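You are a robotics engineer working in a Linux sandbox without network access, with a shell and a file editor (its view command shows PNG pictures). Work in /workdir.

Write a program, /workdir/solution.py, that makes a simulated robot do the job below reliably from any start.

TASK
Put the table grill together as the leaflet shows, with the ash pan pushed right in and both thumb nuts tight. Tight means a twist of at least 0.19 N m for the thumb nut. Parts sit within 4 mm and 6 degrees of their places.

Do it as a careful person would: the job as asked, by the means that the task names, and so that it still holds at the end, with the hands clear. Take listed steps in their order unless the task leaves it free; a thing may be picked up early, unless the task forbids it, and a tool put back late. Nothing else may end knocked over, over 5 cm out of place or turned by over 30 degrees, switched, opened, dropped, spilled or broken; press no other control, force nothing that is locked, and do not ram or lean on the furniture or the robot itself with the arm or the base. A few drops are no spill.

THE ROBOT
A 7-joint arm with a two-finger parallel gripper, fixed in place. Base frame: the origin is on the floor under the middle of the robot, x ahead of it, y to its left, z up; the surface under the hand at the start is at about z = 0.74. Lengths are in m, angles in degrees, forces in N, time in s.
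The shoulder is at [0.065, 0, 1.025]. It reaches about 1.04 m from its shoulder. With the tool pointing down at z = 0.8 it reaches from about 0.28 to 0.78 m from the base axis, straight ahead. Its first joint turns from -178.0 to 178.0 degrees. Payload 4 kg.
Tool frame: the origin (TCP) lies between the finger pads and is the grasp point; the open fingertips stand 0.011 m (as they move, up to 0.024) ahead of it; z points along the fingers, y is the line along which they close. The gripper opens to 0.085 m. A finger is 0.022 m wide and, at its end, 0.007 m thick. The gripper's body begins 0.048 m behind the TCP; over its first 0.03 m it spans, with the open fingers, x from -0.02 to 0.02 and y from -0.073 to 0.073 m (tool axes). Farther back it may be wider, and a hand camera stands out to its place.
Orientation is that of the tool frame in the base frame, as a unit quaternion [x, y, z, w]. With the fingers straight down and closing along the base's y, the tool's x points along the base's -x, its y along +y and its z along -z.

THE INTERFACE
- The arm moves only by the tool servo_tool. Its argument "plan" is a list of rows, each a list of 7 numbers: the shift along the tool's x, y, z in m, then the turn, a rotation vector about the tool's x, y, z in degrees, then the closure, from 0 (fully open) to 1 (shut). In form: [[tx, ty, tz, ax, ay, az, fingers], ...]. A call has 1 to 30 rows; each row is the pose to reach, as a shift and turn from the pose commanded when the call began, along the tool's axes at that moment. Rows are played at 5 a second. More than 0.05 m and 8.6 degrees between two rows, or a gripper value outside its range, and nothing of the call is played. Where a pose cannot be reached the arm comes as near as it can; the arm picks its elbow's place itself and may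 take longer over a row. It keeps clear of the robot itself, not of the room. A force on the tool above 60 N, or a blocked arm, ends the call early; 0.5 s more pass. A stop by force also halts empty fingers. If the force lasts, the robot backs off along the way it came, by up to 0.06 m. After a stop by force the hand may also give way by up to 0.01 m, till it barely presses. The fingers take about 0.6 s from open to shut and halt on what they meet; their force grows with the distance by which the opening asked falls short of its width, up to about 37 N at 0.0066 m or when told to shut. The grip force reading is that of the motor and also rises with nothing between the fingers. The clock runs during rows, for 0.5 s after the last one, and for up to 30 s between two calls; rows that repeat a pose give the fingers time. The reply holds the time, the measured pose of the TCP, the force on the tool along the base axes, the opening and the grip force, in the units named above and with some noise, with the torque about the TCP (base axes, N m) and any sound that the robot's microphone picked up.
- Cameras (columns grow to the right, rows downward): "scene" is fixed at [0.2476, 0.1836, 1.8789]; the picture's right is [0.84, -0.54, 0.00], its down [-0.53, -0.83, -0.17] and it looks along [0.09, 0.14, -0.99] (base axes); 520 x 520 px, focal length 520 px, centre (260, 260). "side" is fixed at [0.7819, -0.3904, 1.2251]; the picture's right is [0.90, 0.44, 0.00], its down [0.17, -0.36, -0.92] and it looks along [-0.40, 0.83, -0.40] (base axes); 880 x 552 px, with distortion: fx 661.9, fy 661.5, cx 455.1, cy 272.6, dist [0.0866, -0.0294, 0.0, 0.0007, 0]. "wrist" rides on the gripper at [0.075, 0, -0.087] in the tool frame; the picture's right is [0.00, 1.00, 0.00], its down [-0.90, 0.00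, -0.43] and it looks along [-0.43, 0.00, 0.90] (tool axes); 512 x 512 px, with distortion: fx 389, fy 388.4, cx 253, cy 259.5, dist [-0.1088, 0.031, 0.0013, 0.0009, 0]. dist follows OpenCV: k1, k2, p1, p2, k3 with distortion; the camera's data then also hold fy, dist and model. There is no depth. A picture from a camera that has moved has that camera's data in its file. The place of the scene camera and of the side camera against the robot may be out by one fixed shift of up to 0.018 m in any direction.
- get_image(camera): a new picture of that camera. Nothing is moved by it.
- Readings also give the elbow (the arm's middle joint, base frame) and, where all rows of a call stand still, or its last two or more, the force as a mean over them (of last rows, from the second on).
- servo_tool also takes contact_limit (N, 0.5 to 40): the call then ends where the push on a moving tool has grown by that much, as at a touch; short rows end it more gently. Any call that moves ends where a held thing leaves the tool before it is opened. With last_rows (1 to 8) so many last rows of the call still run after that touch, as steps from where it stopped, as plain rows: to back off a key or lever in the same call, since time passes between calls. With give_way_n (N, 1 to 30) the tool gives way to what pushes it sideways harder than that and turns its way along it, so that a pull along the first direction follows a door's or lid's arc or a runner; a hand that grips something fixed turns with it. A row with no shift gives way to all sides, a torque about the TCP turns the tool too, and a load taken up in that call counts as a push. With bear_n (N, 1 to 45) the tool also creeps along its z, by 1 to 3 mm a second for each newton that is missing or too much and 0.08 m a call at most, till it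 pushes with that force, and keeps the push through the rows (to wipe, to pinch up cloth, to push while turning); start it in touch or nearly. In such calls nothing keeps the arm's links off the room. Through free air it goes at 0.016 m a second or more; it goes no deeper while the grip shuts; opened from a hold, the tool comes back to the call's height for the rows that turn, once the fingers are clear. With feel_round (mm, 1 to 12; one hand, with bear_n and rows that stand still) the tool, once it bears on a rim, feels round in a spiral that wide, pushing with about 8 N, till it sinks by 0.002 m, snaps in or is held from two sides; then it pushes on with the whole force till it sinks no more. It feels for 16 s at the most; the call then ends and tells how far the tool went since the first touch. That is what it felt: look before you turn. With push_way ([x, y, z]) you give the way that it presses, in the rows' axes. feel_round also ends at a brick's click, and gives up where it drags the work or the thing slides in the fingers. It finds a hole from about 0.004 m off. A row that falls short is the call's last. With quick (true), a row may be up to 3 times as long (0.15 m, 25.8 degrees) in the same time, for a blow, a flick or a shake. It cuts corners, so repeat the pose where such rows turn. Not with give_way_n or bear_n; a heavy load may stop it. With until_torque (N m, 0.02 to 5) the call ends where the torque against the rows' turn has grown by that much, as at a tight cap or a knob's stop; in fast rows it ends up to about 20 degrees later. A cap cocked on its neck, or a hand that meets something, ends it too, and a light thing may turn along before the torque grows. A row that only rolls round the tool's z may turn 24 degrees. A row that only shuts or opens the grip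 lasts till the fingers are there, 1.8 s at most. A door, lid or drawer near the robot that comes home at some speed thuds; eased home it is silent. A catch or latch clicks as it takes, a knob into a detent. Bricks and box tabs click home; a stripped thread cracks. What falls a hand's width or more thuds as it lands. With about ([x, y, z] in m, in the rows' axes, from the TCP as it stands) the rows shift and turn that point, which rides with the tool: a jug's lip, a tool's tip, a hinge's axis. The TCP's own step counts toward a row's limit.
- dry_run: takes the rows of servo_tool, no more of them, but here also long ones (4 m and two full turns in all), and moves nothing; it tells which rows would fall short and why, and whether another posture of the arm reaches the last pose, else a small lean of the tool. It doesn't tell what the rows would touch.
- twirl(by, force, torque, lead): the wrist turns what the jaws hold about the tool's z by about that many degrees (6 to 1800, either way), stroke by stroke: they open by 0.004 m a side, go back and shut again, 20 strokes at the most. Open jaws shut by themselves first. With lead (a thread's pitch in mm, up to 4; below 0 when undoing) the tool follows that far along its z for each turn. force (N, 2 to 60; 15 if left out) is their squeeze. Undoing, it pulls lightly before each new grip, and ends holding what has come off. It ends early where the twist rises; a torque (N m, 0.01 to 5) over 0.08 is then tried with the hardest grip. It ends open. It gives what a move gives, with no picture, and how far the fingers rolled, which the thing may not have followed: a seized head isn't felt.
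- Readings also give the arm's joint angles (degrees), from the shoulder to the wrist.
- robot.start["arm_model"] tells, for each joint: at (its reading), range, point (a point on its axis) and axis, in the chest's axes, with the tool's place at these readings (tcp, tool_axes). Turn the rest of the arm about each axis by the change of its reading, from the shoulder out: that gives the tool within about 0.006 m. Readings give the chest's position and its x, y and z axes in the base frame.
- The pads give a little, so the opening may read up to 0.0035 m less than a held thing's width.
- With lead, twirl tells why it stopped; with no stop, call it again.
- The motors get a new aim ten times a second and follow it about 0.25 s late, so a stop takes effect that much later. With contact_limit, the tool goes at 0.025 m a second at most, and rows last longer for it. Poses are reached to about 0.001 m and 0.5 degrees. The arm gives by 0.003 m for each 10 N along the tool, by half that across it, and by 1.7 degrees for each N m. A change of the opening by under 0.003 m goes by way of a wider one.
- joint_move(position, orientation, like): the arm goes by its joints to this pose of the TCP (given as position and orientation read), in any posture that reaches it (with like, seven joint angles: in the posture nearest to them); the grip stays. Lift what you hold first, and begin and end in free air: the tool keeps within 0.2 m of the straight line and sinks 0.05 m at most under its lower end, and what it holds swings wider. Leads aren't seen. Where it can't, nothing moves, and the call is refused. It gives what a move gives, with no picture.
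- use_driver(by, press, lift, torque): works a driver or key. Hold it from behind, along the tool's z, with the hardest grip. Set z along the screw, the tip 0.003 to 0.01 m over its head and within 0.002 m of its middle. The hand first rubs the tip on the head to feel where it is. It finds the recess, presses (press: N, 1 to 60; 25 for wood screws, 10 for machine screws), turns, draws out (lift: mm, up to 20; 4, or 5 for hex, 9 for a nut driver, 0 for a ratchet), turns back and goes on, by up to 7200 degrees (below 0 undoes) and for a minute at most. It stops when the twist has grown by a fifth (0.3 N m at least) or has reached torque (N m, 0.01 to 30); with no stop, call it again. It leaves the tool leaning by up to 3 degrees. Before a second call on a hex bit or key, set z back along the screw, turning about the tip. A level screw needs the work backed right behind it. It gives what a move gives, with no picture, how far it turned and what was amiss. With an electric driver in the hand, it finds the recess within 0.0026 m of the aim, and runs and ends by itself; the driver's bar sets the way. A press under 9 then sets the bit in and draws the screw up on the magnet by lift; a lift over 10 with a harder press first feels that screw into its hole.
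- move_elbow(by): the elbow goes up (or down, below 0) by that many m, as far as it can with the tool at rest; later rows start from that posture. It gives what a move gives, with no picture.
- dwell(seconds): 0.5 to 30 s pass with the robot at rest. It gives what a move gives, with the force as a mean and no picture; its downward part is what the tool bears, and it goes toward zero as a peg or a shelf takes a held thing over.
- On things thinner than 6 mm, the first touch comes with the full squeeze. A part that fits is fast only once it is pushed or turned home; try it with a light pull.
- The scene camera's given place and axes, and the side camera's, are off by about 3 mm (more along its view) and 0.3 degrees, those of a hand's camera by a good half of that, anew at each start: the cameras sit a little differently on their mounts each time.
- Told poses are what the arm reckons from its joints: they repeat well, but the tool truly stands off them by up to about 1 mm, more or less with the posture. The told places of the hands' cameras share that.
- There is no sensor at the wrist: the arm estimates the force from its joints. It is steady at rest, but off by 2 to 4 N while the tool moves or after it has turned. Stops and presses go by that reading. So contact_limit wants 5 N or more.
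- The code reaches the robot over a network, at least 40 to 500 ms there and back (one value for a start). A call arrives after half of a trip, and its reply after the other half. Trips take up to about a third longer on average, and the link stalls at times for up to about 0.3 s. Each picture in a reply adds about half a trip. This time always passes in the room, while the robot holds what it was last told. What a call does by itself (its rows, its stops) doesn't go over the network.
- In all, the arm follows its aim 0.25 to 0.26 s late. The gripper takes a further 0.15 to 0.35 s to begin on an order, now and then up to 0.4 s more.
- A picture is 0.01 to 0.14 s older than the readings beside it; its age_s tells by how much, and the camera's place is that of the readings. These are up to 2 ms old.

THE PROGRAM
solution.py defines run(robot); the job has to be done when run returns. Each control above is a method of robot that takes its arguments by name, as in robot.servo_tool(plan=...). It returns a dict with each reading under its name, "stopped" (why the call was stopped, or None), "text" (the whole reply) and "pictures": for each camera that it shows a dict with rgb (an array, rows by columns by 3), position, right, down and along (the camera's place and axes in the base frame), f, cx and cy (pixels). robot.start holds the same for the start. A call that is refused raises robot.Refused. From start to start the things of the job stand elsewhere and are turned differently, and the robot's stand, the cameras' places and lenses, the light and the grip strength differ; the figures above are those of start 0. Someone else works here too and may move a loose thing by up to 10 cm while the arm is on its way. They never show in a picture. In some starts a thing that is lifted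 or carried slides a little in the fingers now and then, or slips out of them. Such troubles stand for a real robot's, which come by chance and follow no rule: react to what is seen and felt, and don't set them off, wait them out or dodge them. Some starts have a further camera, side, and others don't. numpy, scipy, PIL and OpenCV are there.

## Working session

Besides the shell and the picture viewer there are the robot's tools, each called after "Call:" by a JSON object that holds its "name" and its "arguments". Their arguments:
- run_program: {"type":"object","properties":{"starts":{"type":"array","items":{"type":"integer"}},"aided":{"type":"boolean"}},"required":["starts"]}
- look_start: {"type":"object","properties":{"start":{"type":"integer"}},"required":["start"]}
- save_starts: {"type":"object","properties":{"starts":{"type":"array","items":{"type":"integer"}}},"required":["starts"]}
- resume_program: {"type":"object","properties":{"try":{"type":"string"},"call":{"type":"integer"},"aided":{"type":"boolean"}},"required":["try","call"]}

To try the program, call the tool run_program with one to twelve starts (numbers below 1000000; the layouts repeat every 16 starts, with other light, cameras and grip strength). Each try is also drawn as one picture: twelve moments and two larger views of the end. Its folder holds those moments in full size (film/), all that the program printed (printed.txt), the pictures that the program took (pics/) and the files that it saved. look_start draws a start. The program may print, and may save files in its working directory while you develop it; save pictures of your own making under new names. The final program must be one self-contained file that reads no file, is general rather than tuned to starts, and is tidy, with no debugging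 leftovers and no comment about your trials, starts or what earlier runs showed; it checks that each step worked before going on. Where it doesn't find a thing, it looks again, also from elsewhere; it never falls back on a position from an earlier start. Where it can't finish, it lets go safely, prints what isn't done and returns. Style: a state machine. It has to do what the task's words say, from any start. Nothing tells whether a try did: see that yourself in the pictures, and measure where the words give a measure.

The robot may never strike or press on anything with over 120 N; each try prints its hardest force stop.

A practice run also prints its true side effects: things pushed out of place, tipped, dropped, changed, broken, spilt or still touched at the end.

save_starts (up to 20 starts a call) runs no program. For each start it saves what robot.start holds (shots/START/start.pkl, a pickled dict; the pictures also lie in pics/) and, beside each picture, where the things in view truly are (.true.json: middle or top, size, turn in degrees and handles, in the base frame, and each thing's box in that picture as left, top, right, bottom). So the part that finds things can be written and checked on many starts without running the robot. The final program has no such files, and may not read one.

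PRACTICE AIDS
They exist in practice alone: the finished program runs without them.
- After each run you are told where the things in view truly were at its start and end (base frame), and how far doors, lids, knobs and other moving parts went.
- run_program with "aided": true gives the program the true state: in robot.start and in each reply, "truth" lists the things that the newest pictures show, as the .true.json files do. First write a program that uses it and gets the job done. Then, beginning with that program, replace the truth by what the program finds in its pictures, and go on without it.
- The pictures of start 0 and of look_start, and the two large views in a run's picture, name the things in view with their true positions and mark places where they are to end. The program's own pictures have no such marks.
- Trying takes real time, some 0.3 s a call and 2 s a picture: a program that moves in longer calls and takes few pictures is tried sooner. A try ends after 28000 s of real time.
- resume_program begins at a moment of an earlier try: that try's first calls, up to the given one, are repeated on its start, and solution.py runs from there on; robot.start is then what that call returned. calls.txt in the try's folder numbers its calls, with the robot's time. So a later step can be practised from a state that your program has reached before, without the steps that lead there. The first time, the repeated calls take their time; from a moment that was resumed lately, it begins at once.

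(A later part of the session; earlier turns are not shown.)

```bash
cd /workdir/dev; cat src/e_parts.py
```

```text
# -------------------------------------------------------------------- the parts

class Grip:
    """A way to hold a part: the tool's pose in the part's frame, and how good it is."""

    def __init__(self, tip, yaw, lean, width, play, cost):
        self.width, self.opening = width * MM, min(width + play, 85) * MM
        self.tip = fingertip(self.width)
        lift = 0.008 * abs(np.sin(np.radians(lean)))
        self.pose = (shift(*np.array(tip) * MM) @ shift(z=lift) @ pointing_down(yaw)
                     @ turn("y", lean) @ shift(z=-self.tip))
        self.lean, self.cost = lean, cost

    def rolled(self, degrees):
        """The tool's pose, rolled about the fingertips; the part follows as they shut."""
        return self.pose @ shift(z=self.tip) @ turn("x", degrees) @ shift(z=-self.tip)

    def reframed(self, change):
        """The same grip, counted in another frame of the part."""
        grip = copy.copy(self)
        grip.pose = change @ self.pose
        return grip


def grips(tips, yaws, width, play=16, cost=0.0, leans=(0, 12, -12, 24, -24, 36, -36), best=0):
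    """Grips with the fingertips at places in mm, the camera's side turned by the yaws."""
    return [Grip(tip, yaw, lean, width, play, cost + abs(lean - best) / 16)
            for tip in tips for yaw in yaws for lean in leans]


def slanted(tips, yaw, width, leans=(45, 35, 55), cost=0.0):
    """Grips that point down and along a yaw, the camera above or below."""
    return [grip for side in (1, -1) for grip in grips(
        tips, [yaw + 90 - 90 * side], width, 20, cost, [side * lean for lean in leans], side * leans[0])]


def seat(x, y, z, yaw=0):
    return shift(x * MM, y * MM, z * MM) @ turn("z", yaw)


class Kind:
    """A kind of part: its shape, its seats in the fire box, and its grips.

    `turns` is the turn after which it looks the same, `entry` the way (in the
    box's frame) from its seat to where it is lined up, `short` how far above its
    seat the fingers must let go, `rests` how it may then lie in the seat,
    `nudges` the shifts in mm with which it is tried after each miss, and `chance`
    what is taken off the merit of a shape that easily fits other things too.
    """

    def __init__(self, name, shape, turns, seats=(), entry=(0, 0, 0), short=1, fitting=(), fetching=(),
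                 rolls=(0,), rests=(np.eye(4),), chance=0.0,
                 nudges=((0, 0, 0), (0, 0, 0), (1, 0, 0), (-1, 0, 0), (0, 1, 0), (0, -1, 0))):
        self.name, self.shape, self.turns, self.seats, self.chance = name, shape, turns, seats, chance
        self.entry, self.short = np.array(entry) * MM, short * MM
        self.fitting, self.grips, self.rests, self.nudges = list(fitting), [*fitting, *fetching], rests, nudges
        self.rolls = {grip: [roll for roll in rolls
                             if moved(grip.rolled(roll) @ inv(grip.pose), shape.corners)[..., 2].min() > -0.015]
                      for grip in self.grips}
        self.upright, self.lies, self.own_frame, self.becomes = self, [self], np.eye(4), None

    def toppled(self, tilt, turns, becomes, righting, fetching, **options):
        """Adds a way in which the part may lie; held by a righting grip, a quarter turn makes it what it `becomes`."""
        shape, own_frame = self.shape.laid(tilt)
        kind = Kind(self.name, shape, turns, fitting=righting, fetching=fetching, **options)
        kind.upright, kind.own_frame, kind.becomes = self, own_frame, becomes
        self.lies.append(kind)
        return kind

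    def righted(self, held):
        """The pose in the tool's frame of a toppled part, counted as it will stand after the quarter turn."""
        poses = [held @ self.own_frame @ turn("z", yaw) @ inv(self.becomes.own_frame)
                 for yaw in range(0, 360, self.upright.turns)]
        return min(poses, key=lambda pose: pose[2, 2])


BOX = Kind("fire box", FIRE_BOX, 360, fetching=[
    *grips([(0, -57.5, 74)], (0, 180), 5, play=24, leans=(0,)),
    *grips([(0, 62, 74)], (0, 180), 14, play=22, leans=(0,), cost=0.3)])
ASH_PAN = Kind(
    "ash pan", PAN, 360, [seat(0, -18, 22)], entry=(0, -124, 3),
    nudges=[(0, 0, 0), (0, 0, 0), (0, 0, 2.5), (0, 0, -2.5), (2, 0, 0), (-2, 0, 0)],
    fitting=[*grips([(0, -58.5, 3.5)], [-90], 28, leans=(-12, -18, -24), best=-24),
             *grips([(0, -58.5, 3.5)], [90], 28, leans=(14, 24, 34), best=24, cost=0.6)],
    fetching=[*grips([(0, -61, 4)], (90, -90), 28, leans=(0,), cost=1),
              *grips([(0, 68.5, 4)], (0, 180), 3, play=22, cost=2.5, leans=(0, 20, -20)),
              *grips([(63, 0, 4), (-63, 0, 4)], (90, -90), 3, play=22, cost=2.5, leans=(0, 20, -20))])
FIRE_BRICK = Kind(
    "fire brick", BRICK, 180, [seat(87, 0, 50), seat(-87, 0, 50)], entry=(0, 0, 65), short=23,
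    fitting=grips([(0, 0, 34)], (90, -90), 14, leans=(0,)),
    fetching=grips([(0, y, 26) for y in (0, 20, -20)], (90, -90), 14, play=22, cost=1),
    rolls=(0, 8, -8, 16, -16))
COAL_GRATE = Kind(
    "coal grate", GRATE, 180, [seat(0, 0, 50)], entry=(0, 0, 66),
    fitting=grips([(0, 0, 10)], (90, -90), 8, leans=(0, 12, -12)),
    fetching=[*grips([(0, 0, 10)], (90, -90), 8, leans=(24, -24, 36, -36)),
              *grips([(0, 0, 10)], (0, 180), 40, cost=1)])
GRILL_HANDLE = Kind(
    "handle", HANDLE, 360, [seat(145, 0, 105), seat(-145, 0, 105, 180)], entry=(0, 0, 27),
    rests=[shift(0.023) @ turn("y", tip) @ shift(-0.023) for tip in (0, 6.5, 12.5)],
    fitting=[*grips([(32, 0, 5.5)], [180], 70, leans=(0, 12, -12)),
             *grips([(32.2, 0, 6.5)], (90, -90), 21.5, cost=1.2, leans=(0, 12, -12))],
    fetching=[*grips([(32, 0, 5.5)], (0, 180), 70, cost=1), *grips([(32.2, 0, 6.5)], (90, -90), 21.5, cost=1)])
THUMB_NUT = Kind(
    "thumb nut", NUT, 30, [seat(132, 0, 109), seat(-132, 0, 109)], entry=(0, 0, 28), chance=0.15,
    fitting=grips([(0, 0, 7)], [0], 26, leans=(0,)),
    fetching=grips([(0, 0, 3)], [0], 26, leans=(12, -12, 24, -24, 36, -36, 48)))
WIND_SHIELD = Kind(
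    "wind shield", SHIELD, 360, [seat(0, 46.9, 75)], entry=(0, 0, 42),
    nudges=[(0, 0, 0), (0, 0, 0), (0, -1.5, 0), (0, 1.5, 0), (2, -0.5, 0), (-2, -0.5, 0), (0, -3, 0)],
    fitting=[Grip((side * x, 16.1, 65), 90 - 90 * side, lean, 3, 24, cost)
             for side in (1, -1) for x, lean, cost in ((25, -12, 0.0), (42, 0, 0.4), (25, 12, 2.0))],
    fetching=grips([(x, 16.1, 65) for x in (0, 42, -42)], (0, 180), 3, play=30, cost=1),
    rolls=(0, 8, -8, 16, -16, 22, -22))
COOKING_GRID = Kind(
    "cooking grid", GRID, 180, [seat(0, 0, 96)], entry=(0, 0, 22),
    fitting=[*grips([(0, -36.2, 8)], (0, 180), 4, leans=(0, 12, -12)),
             *grips([(0, -36.2, 8)], (90, -90), 40, cost=0.8, leans=(0, 12, -12))],
    fetching=grips([(0, -36.2, 8)], (90, -90), 40, cost=1))
BRICK_ON_END = FIRE_BRICK.toppled(
    turn("x", 90), 180, FIRE_BRICK, slanted([(0, -2, 58)], 90, 14),
    grips([(0, 0, 80)], (90, -90), 14, play=22, cost=1, leans=(0, 20, -20)), chance=0.03)
FIRE_BRICK.toppled(
    turn("y", 90), 180, BRICK_ON_END, slanted([(0, 6, 4)], -90, 46) + slanted([(0, -6, 4)], 90, 46),
    grips([(0, 0, 3.5)], (90, -90), 46, cost=1), chance=0.15)
WIND_SHIELD.toppled(
    turn("x", -90), 180, WIND_SHIELD,
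    slanted([(x, 0, 7.5) for x in (103.6, -103.6)], -90, 3)
    + slanted([(x, 22, 7.5) for x in (103.6, -103.6)], -90, 3, leans=(25, 15), cost=1),
    grips([(x, 0, 7.5) for x in (103.6, -103.6)], (90, -90), 3, play=22, cost=1),
    rolls=(0, 10, -10, 20, -20), chance=0.1)
NUT_ON_EDGE = THUMB_NUT.toppled(
    turn("x", 90), 360, THUMB_NUT, slanted([(0, -2, 4.5)], 90, 26, leans=(45, 55)),
    grips([(0, -3, 6)], (90, -90), 26, cost=1), chance=0.2)
THUMB_NUT.toppled(
    turn("x", 180), 30, NUT_ON_EDGE, slanted([(0, 3.5, 3.7)], 90, 26, leans=(45, 55)),
    grips([(0, 0, 3)], [0], 26, cost=1))
LETTING_GO = 7 * MM
STEPS = [ASH_PAN, FIRE_BRICK, COAL_GRATE, GRILL_HANDLE, THUMB_NUT, WIND_SHIELD, COOKING_GRID]

LEAFLET = Kind("leaflet", Shape([block("paper", 210, (0, 300), (-3, 0))], spacing=12), 360)
LEAFLET_LEAN = turn("x", 62)


def leaflet_stencil():
    """The lower rows of the leaflet: ruled lines, dark drawings and blank paper."""
    def row(height, spans, weight):
        points = [(u * MM, height * MM, 0) for span in spans for u in np.arange(*span, 8)]
        return grouped(moved(LEAFLET_LEAN, points), np.tile(weight, (len(points), 1)), 40)

    level, upright = (-0.3, 0, 0, 0), (0.3, 0, 0, 0)
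    return [*row(8, [(-200, 200)], level), *row(97, [(-200, 200)], level),
            *row(48, [(-130, -68), (60, 145)], (0, 0, 0.5, 0)),
            *row(48, [(-200, -150), (-45, 10), (190, 205)], (0, 0, -0.5, -0.2)),
            *row(48, [(65, 140)], upright), *row(48, [(23, 24), (178, 179), (-58, -57)], (0, 0, 0, 0.3))]


class Thing:
    """One thing on the table; `seated` once it is in its place in the box; `burden` is the price of moving it."""

    def __init__(self, kind, pose):
        self.kind, self.pose = kind, pose
        self.seated, self.burden = False, 3.0

    @property
    def shape(self):
        return self.kind.shape

    def twins(self, pose=None):
        """Its pose, and those in which it looks the same."""
        pose = self.pose if pose is None else pose
        return [pose @ turn("z", yaw) for yaw in range(0, 360, self.kind.turns)]

    def equals(self, pose=None):
        """The twins that are as good as each other: a toppled part must get its old top back."""
        return self.twins(pose)[:1 if abs(self.kind.own_frame[2, 2]) < 0.5 else None]

    def found_at(self, kind, pose):
        """Takes the likeliest twin of a pose: the least turned, and a newly fallen top away from the old place."""
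        def unlikeliness(twin):
            if kind is self.kind:
                return apart(twin, self.pose)[1]
            own = twin @ kind.own_frame
            turned = min(apart(own, old)[1] for old in Thing(kind.upright, self.pose @ self.kind.own_frame).twins())
            return turned - 20 * np.sign(own[:2, 2] @ (twin - self.pose)[:2, 3])

        self.pose, self.kind = min(Thing(kind, pose).twins(), key=unlikeliness), kind

    def footprint(self, pose=None, below=0.099):
        """Points round the outline, seen from above, of what lies below a height."""
        corners = moved(self.pose if pose is None else pose, self.shape.corners.reshape(-1, 3))
        return outline_of(corners[corners[:, 2] < corners[:, 2].min() + below, :2])


def outline_of(points):
    hull = cv2.convexHull(points.astype(np.float32))[:, 0]
    return np.vstack([np.linspace(a, b, int(norm(b - a) / 0.02) + 1, endpoint=False)
                      for a, b in zip(hull, np.roll(hull, -1, 0))])


def depth_inside(outline, points):
    """How far points lie inside a convex outline; below zero outside it."""
    sides = unit(np.roll(outline, -1, 0) - outline)
    inward = sides[:, ::-1] * [-1, 1]
    return (points @ inward.T - (inward * outline).sum(1)).min(-1)


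def placed(things):
    return [(thing.shape, thing.pose) for thing in things]


def gap(first, first_pose, second, second_pose, far=0.03):
    """About how far apart two shapes are, up to `far`; below zero if they overlap."""
    nearest = far
    for shape, other, relative in ((first, second, inv(first_pose) @ second_pose),
                                   (second, first, inv(second_pose) @ first_pose)):
        points = moved(relative, other.points)
        corners = shape.corners.reshape(-1, 3)
        points = points[((points > corners.min(0) - far) & (points < corners.max(0) + far)).all(1)]
        if len(points):
            nearest = min(nearest, shape.distance(points).min())
    return nearest


LEAST_MERIT = 0.68
LEAST_QUALITY = 0.3


def fit_in_fingers(shape, guess, view, pads, play, blockers):
    """The likeliest fit of a held part: where it was, a little off, or slid far between the pads."""
    def fit(unsure, pitch=0, side=0, sunk=0):
        sinking = unit(pads[2, :3] * [-1, 0, -1]) * sunk * MM
        start = pads @ shift(*sinking) @ turn("y", pitch) @ shift(y=side * MM) @ inv(pads) @ guess
        return Match(shape, start, [view], unsure, pads, blockers)

    def likelihood(match):
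        distance, angle = apart(pads, match.pose @ inv(guess) @ pads)
        change = 8 * distance + 0.006 * angle
        return match.quality * np.sqrt(min(1, match.count / max(matches[0].count, 1))) - change - min(3 * change, 0.07)

    steady = spread(0.4, 0.3, 0.4, min(play, 0.3), 0.5, min(play, 0.3))
    matches = [fit(steady), fit(spread(2.2, 0.3, 2.2, play, 3, min(play, 0.6)))]
    if max(match.quality for match in matches) < 0.65:
        matches += [fit(steady, side=side) for side in (-0.6, 0.6) if play > 0.3]
        matches += [fit(steady * [1.5, 1, 2.5, 1, 3, 1], sunk=sunk) for sunk in (2.5, 5, 7.5, 10)]
    if max(match.quality for match in matches) < 0.5:
        matches += [fit(spread(5, 0.3, 5, play, 3, 0.2), pitch) for pitch in (-24, -12, 0, 12, 24)]
    return max(matches, key=likelihood)


def find(kind, chart, others, count=1, near=None):
    """Fits of a kind of part to a chart, clear of other things, as (merit, match), best first.

    `near` is a pose that it is thought to have, and how far from it to look.
    """
    taken = [other.footprint(below=1 if other.kind is LEAFLET else 0.099)
             for other in others if other.kind is BOX or not other.seated]
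    allowed = np.all([chart.off_floor, *(depth_inside(outline, chart.cells) < 0 for outline in taken)], axis=0)
    if near:
        allowed = allowed & (norm(chart.cells - near[0][:2, 3], axis=2) < near[1])
    candidates = chart.search(stencil_of(kind.shape), count + 5, kind.turns, allowed)
    if near:
        candidates.append((0.4, on_table(*near[0][:2, 3], yaw_of(near[0]))))
    found, unsure = [], spread(4, 4, 0, 0, 0, max(3, 0.12 / kind.shape.corners[..., :2].max()))
    for score, guess in candidates:
        outline = Thing(kind, guess).footprint()
        if score < 0.25 or any(depth_inside(other, outline).max() > 0.006 for other in taken):
            continue
        shown = [view.sees(guess, kind.shape.points, placed(others)).mean() for view in chart.views]
        order = np.argsort([-share / norm(view.camera[:3, 3] - guess[:3, 3]) ** 2
                            for share, view in zip(shown, chart.views)])
        match = Match(kind.shape, guess, [chart.views[k] for k in order[:3]], unsure, blockers=placed(others))
        found.append(((match.quality + 0.5 * score - kind.chance) * min(1, 0.5 + max(shown)), match))
    kept = []
    for merit, match in sorted(found, key=lambda entry: -entry[0]):
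        outline = Thing(kind, match.pose).footprint()
        if all(depth_inside(Thing(kind, other.pose).footprint(), np.vstack([outline, outline.mean(0)])).max() < 0.003
               for _, other in kept):
            kept.append((merit, match))
    return kept
```

```bash
cd /workdir/dev; cat src/f_plan.py
```

```text
# --------------------------------------------------------------------- planning

APPROACH = 0.085
FIRST_ROLL = 60


def backed_off(tool, distance=APPROACH):
    return tool @ shift(z=-distance)


def effort(*poses):
    """A price for the hardest of some tool poses; infinite out of reach."""
    worst = np.max([strain(pose) for pose in poses], axis=0)
    return np.where(worst < 0.95, 1.5 * worst ** 2, np.inf)


def hand_gap(tool, opening, shape, pose):
    return gap(hand_shape(round(opening / MM)), tool, shape, pose)


@functools.lru_cache(maxsize=None)
def seatings(kind, index):
    """The grips that fit into the box at a seat, each with the part's pose in the box."""
    earlier = [(FIRE_BOX, np.eye(4))] + [
        (other.shape, place) for other in STEPS[:STEPS.index(kind)] for place in other.seats]
    return [(grip, place) for grip in kind.fitting for place in Thing(kind, kind.seats[index]).twins()
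            if all(hand_gap(raised(place, kind.short) @ grip.pose, grip.width + LETTING_GO, *other) > MM
                   for other in earlier)]


def rectangle_gap(points, half, front, back):
    """How far points (complex numbers) are outside a rectangle of the box's frame."""
    x, y = np.abs(points.real) - half, np.maximum(front - points.imag, points.imag - back)
    return np.hypot(np.maximum(x, 0), np.maximum(y, 0)) + np.minimum(np.maximum(x, y), 0)


def level_poses(places):
    """Poses on the table for an array of x, y and yaw."""
    poses = np.tile(np.eye(4), (*places.shape[:-1], 1, 1))
    cos, sin = np.cos(np.radians(places[..., 2])), np.sin(np.radians(places[..., 2]))
    poses[..., 0, 0], poses[..., 0, 1], poses[..., 1, 0], poses[..., 1, 1] = cos, -sin, sin, cos
    poses[..., :2, 3], poses[..., 2, 3] = places[..., :2], TABLE
    return poses


def seen_from(places, points):
    """Points of the table as complex numbers in the frames at an array of x, y and yaw."""
    return (points @ [1, 1j] - (places[..., :2] @ [1, 1j])[..., None]) * np.exp(-1j * np.radians(places[..., 2:]))


def hindrance(ways, thing, margin):
    """For ways of the box: whether a thing is in the way of it or of the pan, and how cramped it ends."""
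    outline = thing.footprint(below=0.01 if thing.kind is LEAFLET else 1)
    local = seen_from(ways, np.vstack([outline, thing.pose[:2, 3]]))
    body = rectangle_gap(local, 0.105, -0.06, 0.068).min(-1)
    blocked = body.min(-1) < np.minimum(margin, body[..., 0] - 0.001)
    corners = moved(thing.pose, thing.shape.corners)
    tall = corners[corners[..., 2].max(1) > TABLE + 0.019].reshape(-1, 3)
    if thing.kind is not ASH_PAN and len(tall):
        length = 0.37 if tall[:, 2].max() > TABLE + 0.035 else 0.25
        end = seen_from(ways[..., -1, :], outline if thing.kind is LEAFLET else outline_of(tall[:, :2]))
        blocked |= np.minimum(rectangle_gap(end, 0.075, -0.2, 0), rectangle_gap(end, 0.04, -length, 0)).min(-1) < margin
    end = local[..., -1, :]
    room = np.minimum(rectangle_gap(end, 0.105, -0.06, 0.068), rectangle_gap(end, 0.19, -0.03, 0.03))
    if thing.kind is LEAFLET:
        brackets = rectangle_gap(local, 0.168, -0.018, 0.018).min(-1)
        blocked |= brackets.min(-1) < np.minimum(0.004, brackets[..., 0] - 0.001)
        return blocked, np.clip(1 - room.min(-1) / 0.06, 0, 1) * 3
    return blocked, np.clip(1 - room[..., -1] / 0.085, 0, 1) * 2


class Scene:
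    """What is known to stand on the table, and what the hand can do among it."""

    def __init__(self):
        self.things = []
        self.box = self.table = self.box_way = None
        self.slides = 0

    def others(self, thing):
        return [other for other in self.things if other is not thing]

    def without(self, thing):
        scene = copy.copy(self)
        scene.things = self.others(thing)
        return scene

    def outline_table(self, chart):
        """The table is sure to be under all things, and between them where no floor is seen."""
        points = np.vstack([thing.footprint(below=0.01) for thing in self.things])
        for leaflet in (thing for thing in self.things if thing.kind is LEAFLET):
            axes = turn("z", yaw_of(leaflet.pose))[:2, :2]
            cells, spans = chart.cells[chart.bare], points @ axes
            inside = ((cells @ axes > spans.min(0)) & (cells @ axes < spans.max(0))).all(1)
            points = np.vstack([points, cells[inside]])
        self.table = outline_of(points)

    def loose(self, kind=None):
        return [thing for thing in self.things if thing.kind.seats and not thing.seated and kind in (None, thing.kind)]

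    def clear(self, shape, pose, ignored=None, extra=0.0):
        """Whether a shape at this pose keeps its distance from the table and from things."""
        if moved(pose, shape.points)[:, 2].min() < TABLE + MM + extra:
            return False
        return all(gap(shape, pose, thing.shape, thing.pose) > extra + (
            0.012 if thing.kind is LEAFLET else MM if thing.seated else 0.004) for thing in self.others(ignored))

    def hand_clear(self, tool, opening, ignored=None, extra=0.0):
        return self.clear(hand_shape(round(opening / MM)), tool, ignored, extra)

    def can_pick(self, thing, grip, tool):
        return (all(self.hand_clear(backed_off(tool, back), grip.opening, thing) and
                    hand_gap(backed_off(tool, back), grip.opening, thing.shape, thing.pose) > MM
                    for back in (0, 0.025, 0.055, APPROACH))
                and self.hand_clear(tool, grip.width, thing))

    def pickups(self, thing, choice, pose=None):
        """Ways to take a thing that are in reach, as (cost, grip, its pose, roll), cheapest first."""
        ways = [(grip, twin, roll) for grip in choice for twin in thing.equals(pose) for roll in thing.kind.rolls[grip]]
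        tools = np.array([twin @ grip.rolled(roll) for grip, twin, roll in ways]).reshape(-1, 4, 4)
        costs = effort(tools, backed_off(tools, 0.03)) + np.abs(posture(tools)[2]) / 400
        options = [(cost + way[0].cost + abs(way[2]) / 7, *way) for cost, way in zip(costs, ways) if cost < np.inf]
        return sorted(options, key=lambda option: option[0])

    def pickup(self, thing, choice):
        """The cheapest way to take a thing with the hand clear of the rest, or None; grips may have prices."""
        options = [(cost + (choice[grip] if isinstance(choice, dict) else 0), grip, twin, roll)
                   for cost, grip, twin, roll in self.pickups(thing, choice)]
        for cost, grip, twin, roll in sorted(options, key=lambda option: option[0]):
            if self.can_pick(thing, grip, twin @ grip.rolled(roll)):
                return cost, grip, twin, roll
        return None

    def way_out(self, thing, tool, opening):
        """The shortest level step that takes a gripped part out from under the box's brackets and handles."""
        def free_above(step):
            return all(gap(thing.shape, shift(*step + height * UP) @ thing.pose, other.shape, other.pose) > 3 * MM
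                       for height in np.arange(0.012, 0.13, 0.012) for other in self.things if other.seated)

        def free_way(step):
            return all(strain(move @ tool) < 1 and self.hand_clear(move @ tool, opening, thing, -MM)
                       and self.clear(thing.shape, move @ thing.pose, thing)
                       for move in (shift(*share * step + 0.002 * UP) for share in (0.5, 1)))

        steps = [distance * heading(angle) for distance in (0.02, 0.04, 0.07) for angle in range(0, 360, 45)]
        if free_above(0 * UP):
            return 0 * UP
        return next((step for step in steps if free_way(step) and free_above(1.3 * step) and free_above(step)), 0 * UP)

    def seating_cost(self, thing, place, held, opening):
        """The price of putting a part, held like this, at a pose in the box; infinite if it can't be done."""
        kind = thing.kind
        tools = [self.box.pose @ shift(*offset) @ place @ inv(held) for offset in (kind.short * UP, kind.entry)]
        if not all(self.hand_clear(tool, opening, thing, -0.5 * MM) for tool in tools):
            return np.inf
        roll = posture(tools[0])[2]
        return float(effort(*tools)) + (abs(roll - FIRST_ROLL) / 60 if kind is THUMB_NUT else abs(roll) / 400)

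    def usable_grips(self, thing, index):
        """The grips with which a part can be seated, with their prices."""
        prices = {}
        for grip, place in seatings(thing.kind, index):
            cost = self.seating_cost(thing, place, inv(grip.pose), grip.width + LETTING_GO)
            if cost < prices.get(grip, np.inf):
                prices[grip] = cost
        return prices

    def relocation(self, thing, *wanted):
        """A move to a free spot, as (thing, its grip, the first of the wanted choices of grips that the spot allows)."""
        pickups = [self.pickup(thing, [grip for grip in thing.kind.grips if grip.lean == lean])
                   for lean in {grip.lean for grip in thing.kind.grips}]
        for choice in wanted:
            for _, grip, _, _ in sorted(filter(None, pickups), key=lambda pickup: pickup[0]):
                if self.free_spot(thing, inv(grip.pose), grip.opening, choice) is not None:
                    return thing, [grip], choice
        return None

    def first_move(self, parts, wanted):
        """A move that lets one of the parts be taken with a wanted grip: its own, else that of a neighbour."""
        neighbours = sorted((other for other in self.loose() if other not in parts),
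                            key=lambda other: min(apart(other.pose, part.pose)[0] for part in parts))
        moves = itertools.chain(
            (self.relocation(part, wanted) for part in parts),
            (self.relocation(other, other.kind.fitting, other.kind.grips) for other in neighbours[:4]
             if any(self.without(other).relocation(part, wanted) for part in parts)))
        return next(filter(None, moves), None)

    def righting(self, thing):
        """A move by which a toppled part is turned by a quarter and set down."""
        for _, grip, twin, roll in self.pickups(thing, thing.kind.fitting):
            if (self.can_pick(thing, grip, twin @ grip.rolled(roll))
                    and self.righting_spot(thing, inv(grip.pose), grip.opening) is not None):
                return thing, [grip], thing.kind.fitting
        return None

    def righting_spot(self, thing, held, opening):
        after = Thing(thing.kind.becomes, thing.pose)
        return self.without(thing).best_spot(after, thing.kind.righted(held), opening, after.kind.fitting)

    def best_spot(self, thing, held, opening, wanted):
        """A free spot that allows a wanted grip, else one that allows any."""
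        spot = self.free_spot(thing, held, opening, wanted)
        return self.free_spot(thing, held, opening, thing.kind.grips) if spot is None else spot

    def free_spot(self, thing, held, opening, wanted):
        """A pose on the table where the held part can be set down and taken up with a wanted grip."""
        near = thing.pose[:2, 3]
        low, high = self.table.min(0), self.table.max(0)
        places = np.array(list(itertools.product(*(np.arange(a, b, 0.025) for a, b in zip(low, high)), range(0, 360, 20))))
        places = places[depth_inside(self.table, places[:, :2]) > 0.015]
        poses = level_poses(places)
        tools = poses @ inv(held)
        costs = effort(tools, raised(tools, 0.05)) + 4 * norm(places[:, :2] - near, axis=1)
        costs += 25 * np.maximum(0.07 - depth_inside(self.table, places[:, :2]), 0)
        twins = thing.equals(np.eye(4))
        costs += np.min([effort(poses @ twin @ grip.pose) + grip.cost
                         for grip in wanted for twin in twins[::max(len(twins) // 2, 1)]], axis=0)
        outline = thing.footprint(np.eye(4))
        outlines = outline @ poses[:, :2, :2].transpose(0, 2, 1) + places[:, None, :2]
        costs[depth_inside(self.table, outlines).min(1) < 0] = np.inf
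        for other in self.others(thing):
            inside = -depth_inside(other.footprint(below=1), outlines).max(1)
            around = other.footprint(below=1).mean(0) - places[:, :2]
            covered = depth_inside(outline, np.einsum("nji,nj->ni", poses[:, :2, :2], around)) > 0
            room = 0.06 if other.kind in (BOX, LEAFLET) else 0.04
            costs += np.where((inside < 0.015) | covered, np.inf, 30 * np.maximum(room - inside, 0))
        spots = (k for k in np.argsort(costs)[:np.isfinite(costs).sum()]
                 if self.box_way is None or not hindrance(self.box_way, Thing(thing.kind, poses[k]), 0.02)[0])
        for k in itertools.islice(spots, 400):
            if self.hand_clear(tools[k], opening, thing) and any(
                    self.can_take_at(thing, poses[k], grip, twin) for _, grip, twin, roll in
                    self.pickups(thing, wanted, poses[k])[:6] if not roll):
                return poses[k]
        return None

    def can_take_at(self, thing, pose, grip, twin):
        before, thing.pose = thing.pose, pose
        possible = self.can_pick(thing, grip, twin @ grip.pose)
        thing.pose = before
        return possible

    def box_plans(self):
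        """Ways to slide the box to where all can be fitted, as (cost, way, grip, things in the way), best first."""
        start = np.r_[self.box.pose[:2, 3], yaw_of(self.box.pose)]
        shifts = np.arange(-6, 7) * 0.03
        moves = np.array(list(itertools.product(shifts, shifts, np.arange(-15, 16) * 10.0)))
        poses = level_poses(start + moves)
        feet = poses[:, :2, :2] @ [[0.09, 0.09, -0.09, -0.09], [0.05, -0.05, 0.05, -0.05]] + poses[:, :2, 3:]
        kept = (depth_inside(self.table, feet.transpose(0, 2, 1)).min(1) > 0.005) | ~moves.any(1)
        moves, poses = moves[kept], poses[kept]
        costs = (2.0 + 2.0 * self.slides) * moves.any(1) + 10 * norm(moves[:, :2], axis=1) + np.abs(moves[:, 2]) / 90
        for kind in STEPS:
            for index in range(len(kind.seats)):
                costs += np.min([effort(poses @ place @ grip.pose, poses @ shift(*kind.entry) @ place @ grip.pose)
                                 + grip.cost for grip, place in seatings(kind, index)], axis=0)
                kept = costs < np.inf
                moves, poses, costs = moves[kept], poses[kept], costs[kept]
        share = np.linspace(0, 1, 17)
        early, late = np.minimum(2 * share, 1), np.maximum(2 * share - 1, 0)
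        orders = np.array([[share, share, share], [early, early, late], [late, late, early]]).transpose(0, 2, 1)
        ways = (start + moves[:, None, None] * orders).reshape(-1, len(share), 3)
        costs = (costs[:, None] + [0, 0.2, 0.2]).ravel()
        blockers, margins = {}, np.repeat(np.where(moves.any(1), 0.016, 0.005), len(orders))
        for thing in self.others(self.box):
            blockers[thing], cramped = hindrance(ways, thing, margins)
            costs += cramped + np.where(blockers[thing], np.inf if thing.kind is LEAFLET else thing.burden, 0)
        for k in np.argsort(costs)[:np.isfinite(costs).sum()]:
            in_the_way = [thing for thing, blocked in blockers.items() if blocked[k]]
            grip = self.box_grip(ways[k]) if np.ptp(ways[k], axis=0).any() else None
            if grip or not np.ptp(ways[k], axis=0).any():
                yield costs[k], ways[k], grip, in_the_way

    def box_plan(self):
        """Of the best few plans, the one that leaves the fewest parts out of the hand's reach."""
        rated = []
        for cost, way, grip, in_the_way in itertools.islice(self.box_plans(), 0, 60, 3):
            after, pose = Scene(), level_poses(way)[-1]
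            after.things = [Thing(BOX, pose), *(thing for thing in self.things if thing.kind is LEAFLET)]
            shut_in = []
            for kind in STEPS:
                shut_in += [thing for thing in self.loose(kind) if thing not in in_the_way
                            and grip and not after.pickup(thing, kind.grips)]
                after.things += [Thing(kind, pose @ place) for place in kind.seats]
            rated.append((cost + sum(thing.burden for thing in shut_in), way, grip, in_the_way + shut_in))
            if not shut_in:
                break
        if not rated:
            raise Trouble("there is no place for the fire box")
        return min(rated, key=lambda plan: plan[0])[1:]

    def box_grip(self, way):
        """The grip by which the box can be led along a way, or None."""
        options = []
        for grip in BOX.grips:
            tools = level_poses(way) @ grip.pose
            cost = effort(*tools, backed_off(tools[0], 0.04), backed_off(tools[-1], 0.04)) + grip.cost
            if cost < np.inf and np.abs(np.diff(posture(tools)[2])).max() < 90 and all(
                    self.hand_clear(tool, grip.opening, self.box) for tool in tools[::4]):
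                options.append((cost, grip))
        return min(options, key=lambda option: option[0])[1] if options else None

    def route(self, start, roll, goal, opening, thing=None, held=None):
        """The lowest way from one tool pose to another that keeps hand and load clear, as legs."""
        def free(way, extra):
            return all(self.hand_clear(tool, opening, thing, extra) and
                       (held is None or self.clear(thing.shape, tool @ held, thing, extra)) for tool in way)

        lowest = min(max(start[2, 3], goal[2, 3]), TABLE + 0.24)
        for height, widest in itertools.product(np.arange(lowest, TABLE + 0.34, 0.03), (0.7, 0.55)):
            ends = [within_reach(raised(pose, max(height - pose[2, 3], 0))) for pose in (start, goal)]
            way = swing(*ends, roll, widest)
            if free(way, 0.012):
                break
        legs = [straight(start, ends[0]), way, straight(ends[1], goal)]
        return [leg for leg in legs if len(leg) > 9 or apart(leg[0], leg[-1])[0] > 0.002]
```

```bash
cd /workdir/dev; sed -n 1,290p src/g_job.py
```

```text
# ---------------------------------------------------------------------- the job

SNUG, TIGHT = 0.15, (0.28, 0.22, 0.195)
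PITCH = 1.0 * MM
SWEEPS = [(np.arange(-66, 61, 21), 0.54, 6), (np.arange(-76, 65, 21), 0.56, 16),
          (np.arange(-76, 65, 21), 0.44, 0)]
MOST_TROUBLES, MOST_VISITS, LONGEST_TIME = 6, 90, 3000
FAULTS = Trouble, ArithmeticError, LookupError, TypeError, ValueError, cv2.error


class Job:
    """The state machine: every state is a method that returns the next state."""

    def __init__(self, robot):
        self.robot, self.arm, self.scene, self.optics = robot, Arm(robot), Scene(), Optics()
        self.views = []
        self.tasks = [(kind, index) for kind in STEPS for index in range(len(kind.seats))]
        self.thing = self.grip = self.held = self.place = self.seat = None
        self.choice = self.wanted = self.origin = None
        self.unchecked = self.tight = False
        self.troubles = self.visits = self.misses = 0
        overview = robot.start["pictures"]["scene"]
        drop = (TABLE - overview["position"][2]) / overview["along"][2]
        self.middle = bearing(np.add(overview["position"], drop * np.array(overview["along"])))

    def run(self):
        state = self.survey
        while state:
            self.visits += 1
            if self.troubles > MOST_TROUBLES or self.visits > MOST_VISITS or self.arm.time > LONGEST_TIME:
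                state = self.give_up
            try:
                state = state()
            except (self.robot.Refused, *FAULTS) as trouble:
                print(f"{state.__name__}: {trouble}")
                self.troubles += 1
                state = None if state == self.give_up else self.recover

    # ---- seeing

    def look(self):
        picture = self.robot.get_image(camera="wrist")["pictures"]["wrist"]
        return View(picture, self.arm.pose, self.arm.width, self.optics)

    def look_from(self, point, distance, roll):
        """A view of a point from above, the camera turned by roll against the arm's line."""
        for lean in range(0, 50, 4):
            outward = turn("z", bearing(point))
            tool = shift(*point) @ outward @ turn("y", -lean) @ pointing_down(roll) @ shift(0.02, 0, -distance)
            if strain(tool) < 0.8:
                break
        self.travel(within_reach(tool))
        return self.look()

    def sweep(self, offsets, reach=0.54, lean=6):
        """Views from high up along an arc round the shoulder."""
        bearings, views = self.middle + offsets, []
        for angle in sorted(bearings, key=lambda a: a * np.sign(bearings.mean() - bearing(self.arm.pose[:3, 3]))):
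            self.travel(shift(*(SHOULDER + reach * heading(angle))[:2], TABLE + 0.41)
                        @ turn("z", angle) @ turn("y", -lean) @ pointing_down(90))
            views.append(self.look())
        return views

    def cover(self):
        return moved(self.scene.box.pose, FIRE_BOX.corners)

    def whole_chart(self, cover=()):
        corners = [view.tool[:2, 3] + 0.42 * heading(angle)[:2] for view in self.views for angle in range(0, 360, 90)]
        return Chart(self.views, np.min(corners, 0), np.max(corners, 0), cover)

    def fitted(self, but):
        """The box and what sits in it, as things that may hide another."""
        return placed(other for other in self.scene.others(but) if other.seated)

    def spot(self, thing, views, within=0.06):
        """Finds a thing on the table near its known place, standing or toppled; tells whether it is there."""
        is_box = thing.kind is BOX
        chart = Chart(views, thing.pose[:2, 3] - within - 0.12, thing.pose[:2, 3] + within + 0.12,
                      () if is_box else self.cover())
        others, found = [] if is_box else self.scene.others(thing), []
        for kind in thing.kind.upright.lies:
            found += [(merit + 0.1 * (kind is thing.kind), kind, match.pose)
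                      for merit, match in find(kind, chart, others, near=(thing.pose, within))
                      if merit > LEAST_MERIT - 0.1 * is_box]
        if not found:
            return False
        _, kind, pose = max(found, key=lambda option: option[0])
        if is_box:
            self.move_box_to(pose)
        else:
            thing.found_at(kind, on_table(*pose[:2, 3], yaw_of(thing.pose if kind.turns < 90 else pose)))
        return True

    def holding(self):
        return self.held is not None and self.arm.width > max(MM, self.grip.width - 0.005)

    def measure_held(self, view, roll=0.0):
        """Fits the part in the fingers, also if it has slid; tells whether that worked."""
        if not self.holding():
            raise Trouble(f"the {self.thing.kind.name} is not in the fingers")
        pads = shift(z=self.grip.tip - 0.008)
        centred = shift(y=-(self.held @ self.grip.pose @ pads)[1, 3]) @ self.held
        play = 0.1 if self.grip.width < 0.006 else 0.6 + abs(roll) / 3
        match = fit_in_fingers(self.thing.shape, view.tool @ centred, view, view.tool @ pads, play,
                               self.fitted(self.thing))
        if match.quality > LEAST_QUALITY:
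            self.held = inv(view.tool) @ match.pose
        self.thing.pose = view.tool @ self.held
        return match.quality > LEAST_QUALITY

    def measure_box(self, view):
        """Fits the box in a view; tells whether it is in its place, as far as the view shows."""
        box = self.scene.box
        match = Match(FIRE_BOX, on_table(*box.pose[:2, 3], yaw_of(box.pose)), [view],
                      spread(1.5, 1.5, 0.7, 0, 0, 0.3), blockers=placed([self.thing]) + self.fitted(box))
        if match.count > 60 and match.quality > LEAST_QUALITY:
            self.move_box_to(match.pose)
        return match.count <= 60 or match.quality > LEAST_QUALITY

    def move_box_to(self, pose):
        """Takes note of a new pose of the box, with all that is seated in it."""
        change = pose @ inv(self.scene.box.pose)
        for thing in self.scene.things:
            if thing.seated:
                thing.pose = change @ thing.pose

    def measure_seated(self, views):
        """Fits the part at its seat and cocked in it; gives the likeliest fit."""
        thing, seated = self.thing, self.scene.box.pose @ self.seat
        guesses = [seated @ rest for rest in thing.kind.rests]
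        guesses.append(shift(*0.01 * self.scene.box.pose[:3, :3] @ unit(thing.kind.entry)) @ seated)
        for way, axis in ((0, "y"), (1, "x")) * (thing.kind is not ASH_PAN):
            half = thing.shape.corners[..., way].max()
            angle = min(10, np.degrees(0.006 / half)) * (1 - 2 * way)
            for sign in (1, -1):
                pivot = shift(*sign * half * np.eye(3)[way])
                guesses.append(seated @ pivot @ turn(axis, sign * angle) @ inv(pivot))
        tilt = 0.3 if thing.kind is ASH_PAN else 2
        matches = [Match(thing.shape, guess, views, spread(1.5, 1.5, 1.5, tilt, tilt, 1), blockers=self.fitted(thing))
                   for guess in guesses]
        return max(matches, key=lambda match: match.quality + 0.06 * (matches.index(match) < len(thing.kind.rests)))

    # ---- moving

    def travel(self, goal):
        self.arm.raise_elbow()
        carried = self.thing if self.held is not None else None
        legs = self.scene.route(self.arm.pose, self.arm.roll, goal, self.arm.width, carried, self.held)
        self.arm.follow(legs, *((0.04, 7.5) if carried is None else (0.03, 6.0)))

    def close_on(self, tool, grip):
        """Brings the open fingers round a thing and shuts them."""
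        arm = self.arm
        arm.go(within_reach(backed_off(tool, 0.05)))
        if not any(arm.feel(tool, 7.0, 0.004) or apart(arm.pose, tool)[0] < 0.002 for _ in range(2)):
            raise Trouble("the fingers met something")
        arm.settle(tool, 0.8 * MM)
        arm.open_to(0)
        if not max(MM, grip.width - 0.004) < arm.width < grip.width + 0.004:
            raise Trouble("the fingers did not close on the part")

    def lower(self, tool, direction, past=0.0, limit=6.0):
        """Feels its way to a pose, or a little past it; gives how far it stayed short of it."""
        self.arm.feel(shift(*(past * direction)) @ tool, limit, 0.002)
        return (tool[:3, 3] - self.arm.pose[:3, 3]) @ direction

    def let_go(self, opening):
        self.held = None
        self.arm.open_to(opening)
        self.arm.draw_back(backed_off(self.arm.pose, 0.06))

    def screw(self, place, angle, squeeze, torque):
        """Twirls the nut on and rolls the open hand back at a place; tells whether the twist rose to the torque."""
        arm = self.arm
        stop = arm.note(self.robot.twirl(by=angle, force=squeeze, torque=torque, lead=PITCH / MM))["stopped"]
        arm.closure = closure_for(self.grip.width + 0.009)
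        if stop and "torque" not in stop:
            raise Trouble(f"the thumb nut does not turn: {stop}")
        tool = shift(*place) @ pointing_down(bearing(place) + FIRST_ROLL)
        arm.follow([swing(arm.pose, tool, arm.roll, 1.0)], 0.01, 7.5)
        arm.raise_elbow()
        arm.settle(tool, MM)
        return bool(stop)

    def begin(self, thing, choice, wanted, place=None):
        """Sets out to take a thing with one of a choice of grips, to a seat or else to a spot for a wanted grip."""
        self.thing, self.choice, self.wanted, self.place = thing, choice, wanted, place
        return self.fetch

    def seated_tool(self, offset):
        """The tool's pose with the held part at an offset (in the box's frame) from its seat."""
        nudge = np.array(self.thing.kind.nudges[self.misses % len(self.thing.kind.nudges)]) * MM
        return self.scene.box.pose @ shift(*(offset + nudge)) @ self.seat @ inv(self.held)

    # ---- states: getting ready

    def survey(self):
        """Looks over the table until the fire box is found."""
        self.views = []
        for offsets in (SWEEPS[0][0], np.array([-100, -83, 75])):
            self.views += self.sweep(offsets)
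            chart = self.whole_chart()
            found = find(BOX, chart, [])
            if found and found[0][0] > LEAST_MERIT - 0.1:
                self.scene.box = Thing(BOX, found[0][1].pose)
                self.scene.box.seated = True
                self.scene.things = [self.scene.box] + [
                    Thing(LEAFLET, level @ LEAFLET_LEAN)
                    for score, level in chart.search(leaflet_stencil(), 1) if score > 0.7]
                return self.calibrate
        raise Trouble("the fire box is not in sight")

    def calibrate(self):
        """Views the box from four sides, to tell its front and to learn the camera's true mount."""
        box = self.scene.box
        close = [self.look_from(moved(box.pose, 0.105 * UP), distance, roll)
                 for distance, roll in ((0.15, 125), (0.09, 45), (0.15, -35), (0.09, -115))]
        views = close + [view for view in self.views if view.sees(box.pose, box.shape.points).mean() > 0.6]
        match = calibrate_mount(FIRE_BOX, box.pose, views)
        turned = Match(FIRE_BOX, match.pose @ turn("z", 180), views, spread(1, 1, 0, 0, 0, 0.5))
        if turned.quality > match.quality:
            match = calibrate_mount(FIRE_BOX, turned.pose, views)
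        if match.quality < 0.5:
            raise Trouble("the fire box does not look as it should")
        box.pose = match.pose
        self.views += close
        return self.take_stock

    def take_stock(self):
        """Finds all the parts, looking again from elsewhere for those that are missing."""
        scene = self.scene
        for sweep in (None, *SWEEPS[1:]):
            self.views += self.sweep(*sweep) if sweep else []
            chart = self.whole_chart(self.cover())
            missing = []
            for kind in (ASH_PAN, COAL_GRATE, GRILL_HANDLE, THUMB_NUT, FIRE_BRICK, WIND_SHIELD, COOKING_GRID):
                count = len(kind.seats) - sum(thing.kind is kind for thing in scene.things)
                found = [match for merit, match in find(kind, chart, scene.things, count)
                         if merit > LEAST_MERIT][:count] if count else []
                scene.things += [Thing(kind, match.pose) for match in found]
                missing += [kind.name] * (count - len(found))
            if not missing:
                scene.outline_table(chart)
                return self.choose
        raise Trouble("not in sight: " + ", ".join(missing))

    def choose(self):
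        if not self.tasks:
            return self.finish
        if any(thing.kind.becomes for thing in self.scene.things):
            return self.plan_righting
        return self.arrange if self.tasks[0][0] is ASH_PAN else self.plan_step

    def arrange(self):
        """Makes room for the box to stand where the arm can do every step."""
        self.scene.box_way, self.grip, in_the_way = self.scene.box_plan()
        if not in_the_way:
            return self.slide_box if self.grip else self.plan_step
        moves = {thing: self.scene.relocation(thing, thing.kind.fitting, thing.kind.grips) for thing in in_the_way}
        stuck = [thing for thing in in_the_way if not moves[thing]]
        if all(thing.burden > 3 for thing in stuck):
            for move in filter(None, moves.values()):
                return self.begin(*move)
        for thing in stuck:
            thing.burden *= 3
        if stuck[0].burden > 100:
            self.thing = stuck[0]
            raise Trouble(f"the {self.thing.kind.name} is in the way and can't be moved")
        return self.arrange

    def slide_box(self):
        """Leads the box over the table by one of its walls."""
        arm, box, grip, way = self.arm, self.scene.box, self.grip, self.scene.box_way
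        self.thing, before = box, box.pose
        arm.open_to(grip.opening)
        self.travel(within_reach(backed_off(box.pose @ grip.pose, 0.07)))
        if not self.spot(box, [self.look()], 0.12):
            return self.seek_box
        if apart(before, box.pose)[0] > 0.006:
            return self.arrange
        self.close_on(box.pose @ grip.pose, grip)
        self.scene.slides += 1
        tools = paced(list(raised(box.pose @ inv(level_poses(way[0])) @ level_poses(way) @ grip.pose, 0.003)), 0.025, 12)
        lag = 0.0
        for tool in tools + tools[-1:] * 2:
            arm.go(tool @ turn("z", lag), 0.008, 2.5)
            lag = arm.twist_in_fingers(grip.width)
            led = arm.pose @ turn("z", -lag) @ inv(grip.pose)
            box.pose = on_table(*led[:2, 3], yaw_of(led))
        arm.go(box.pose @ grip.pose, 0.008, 4.0)
```

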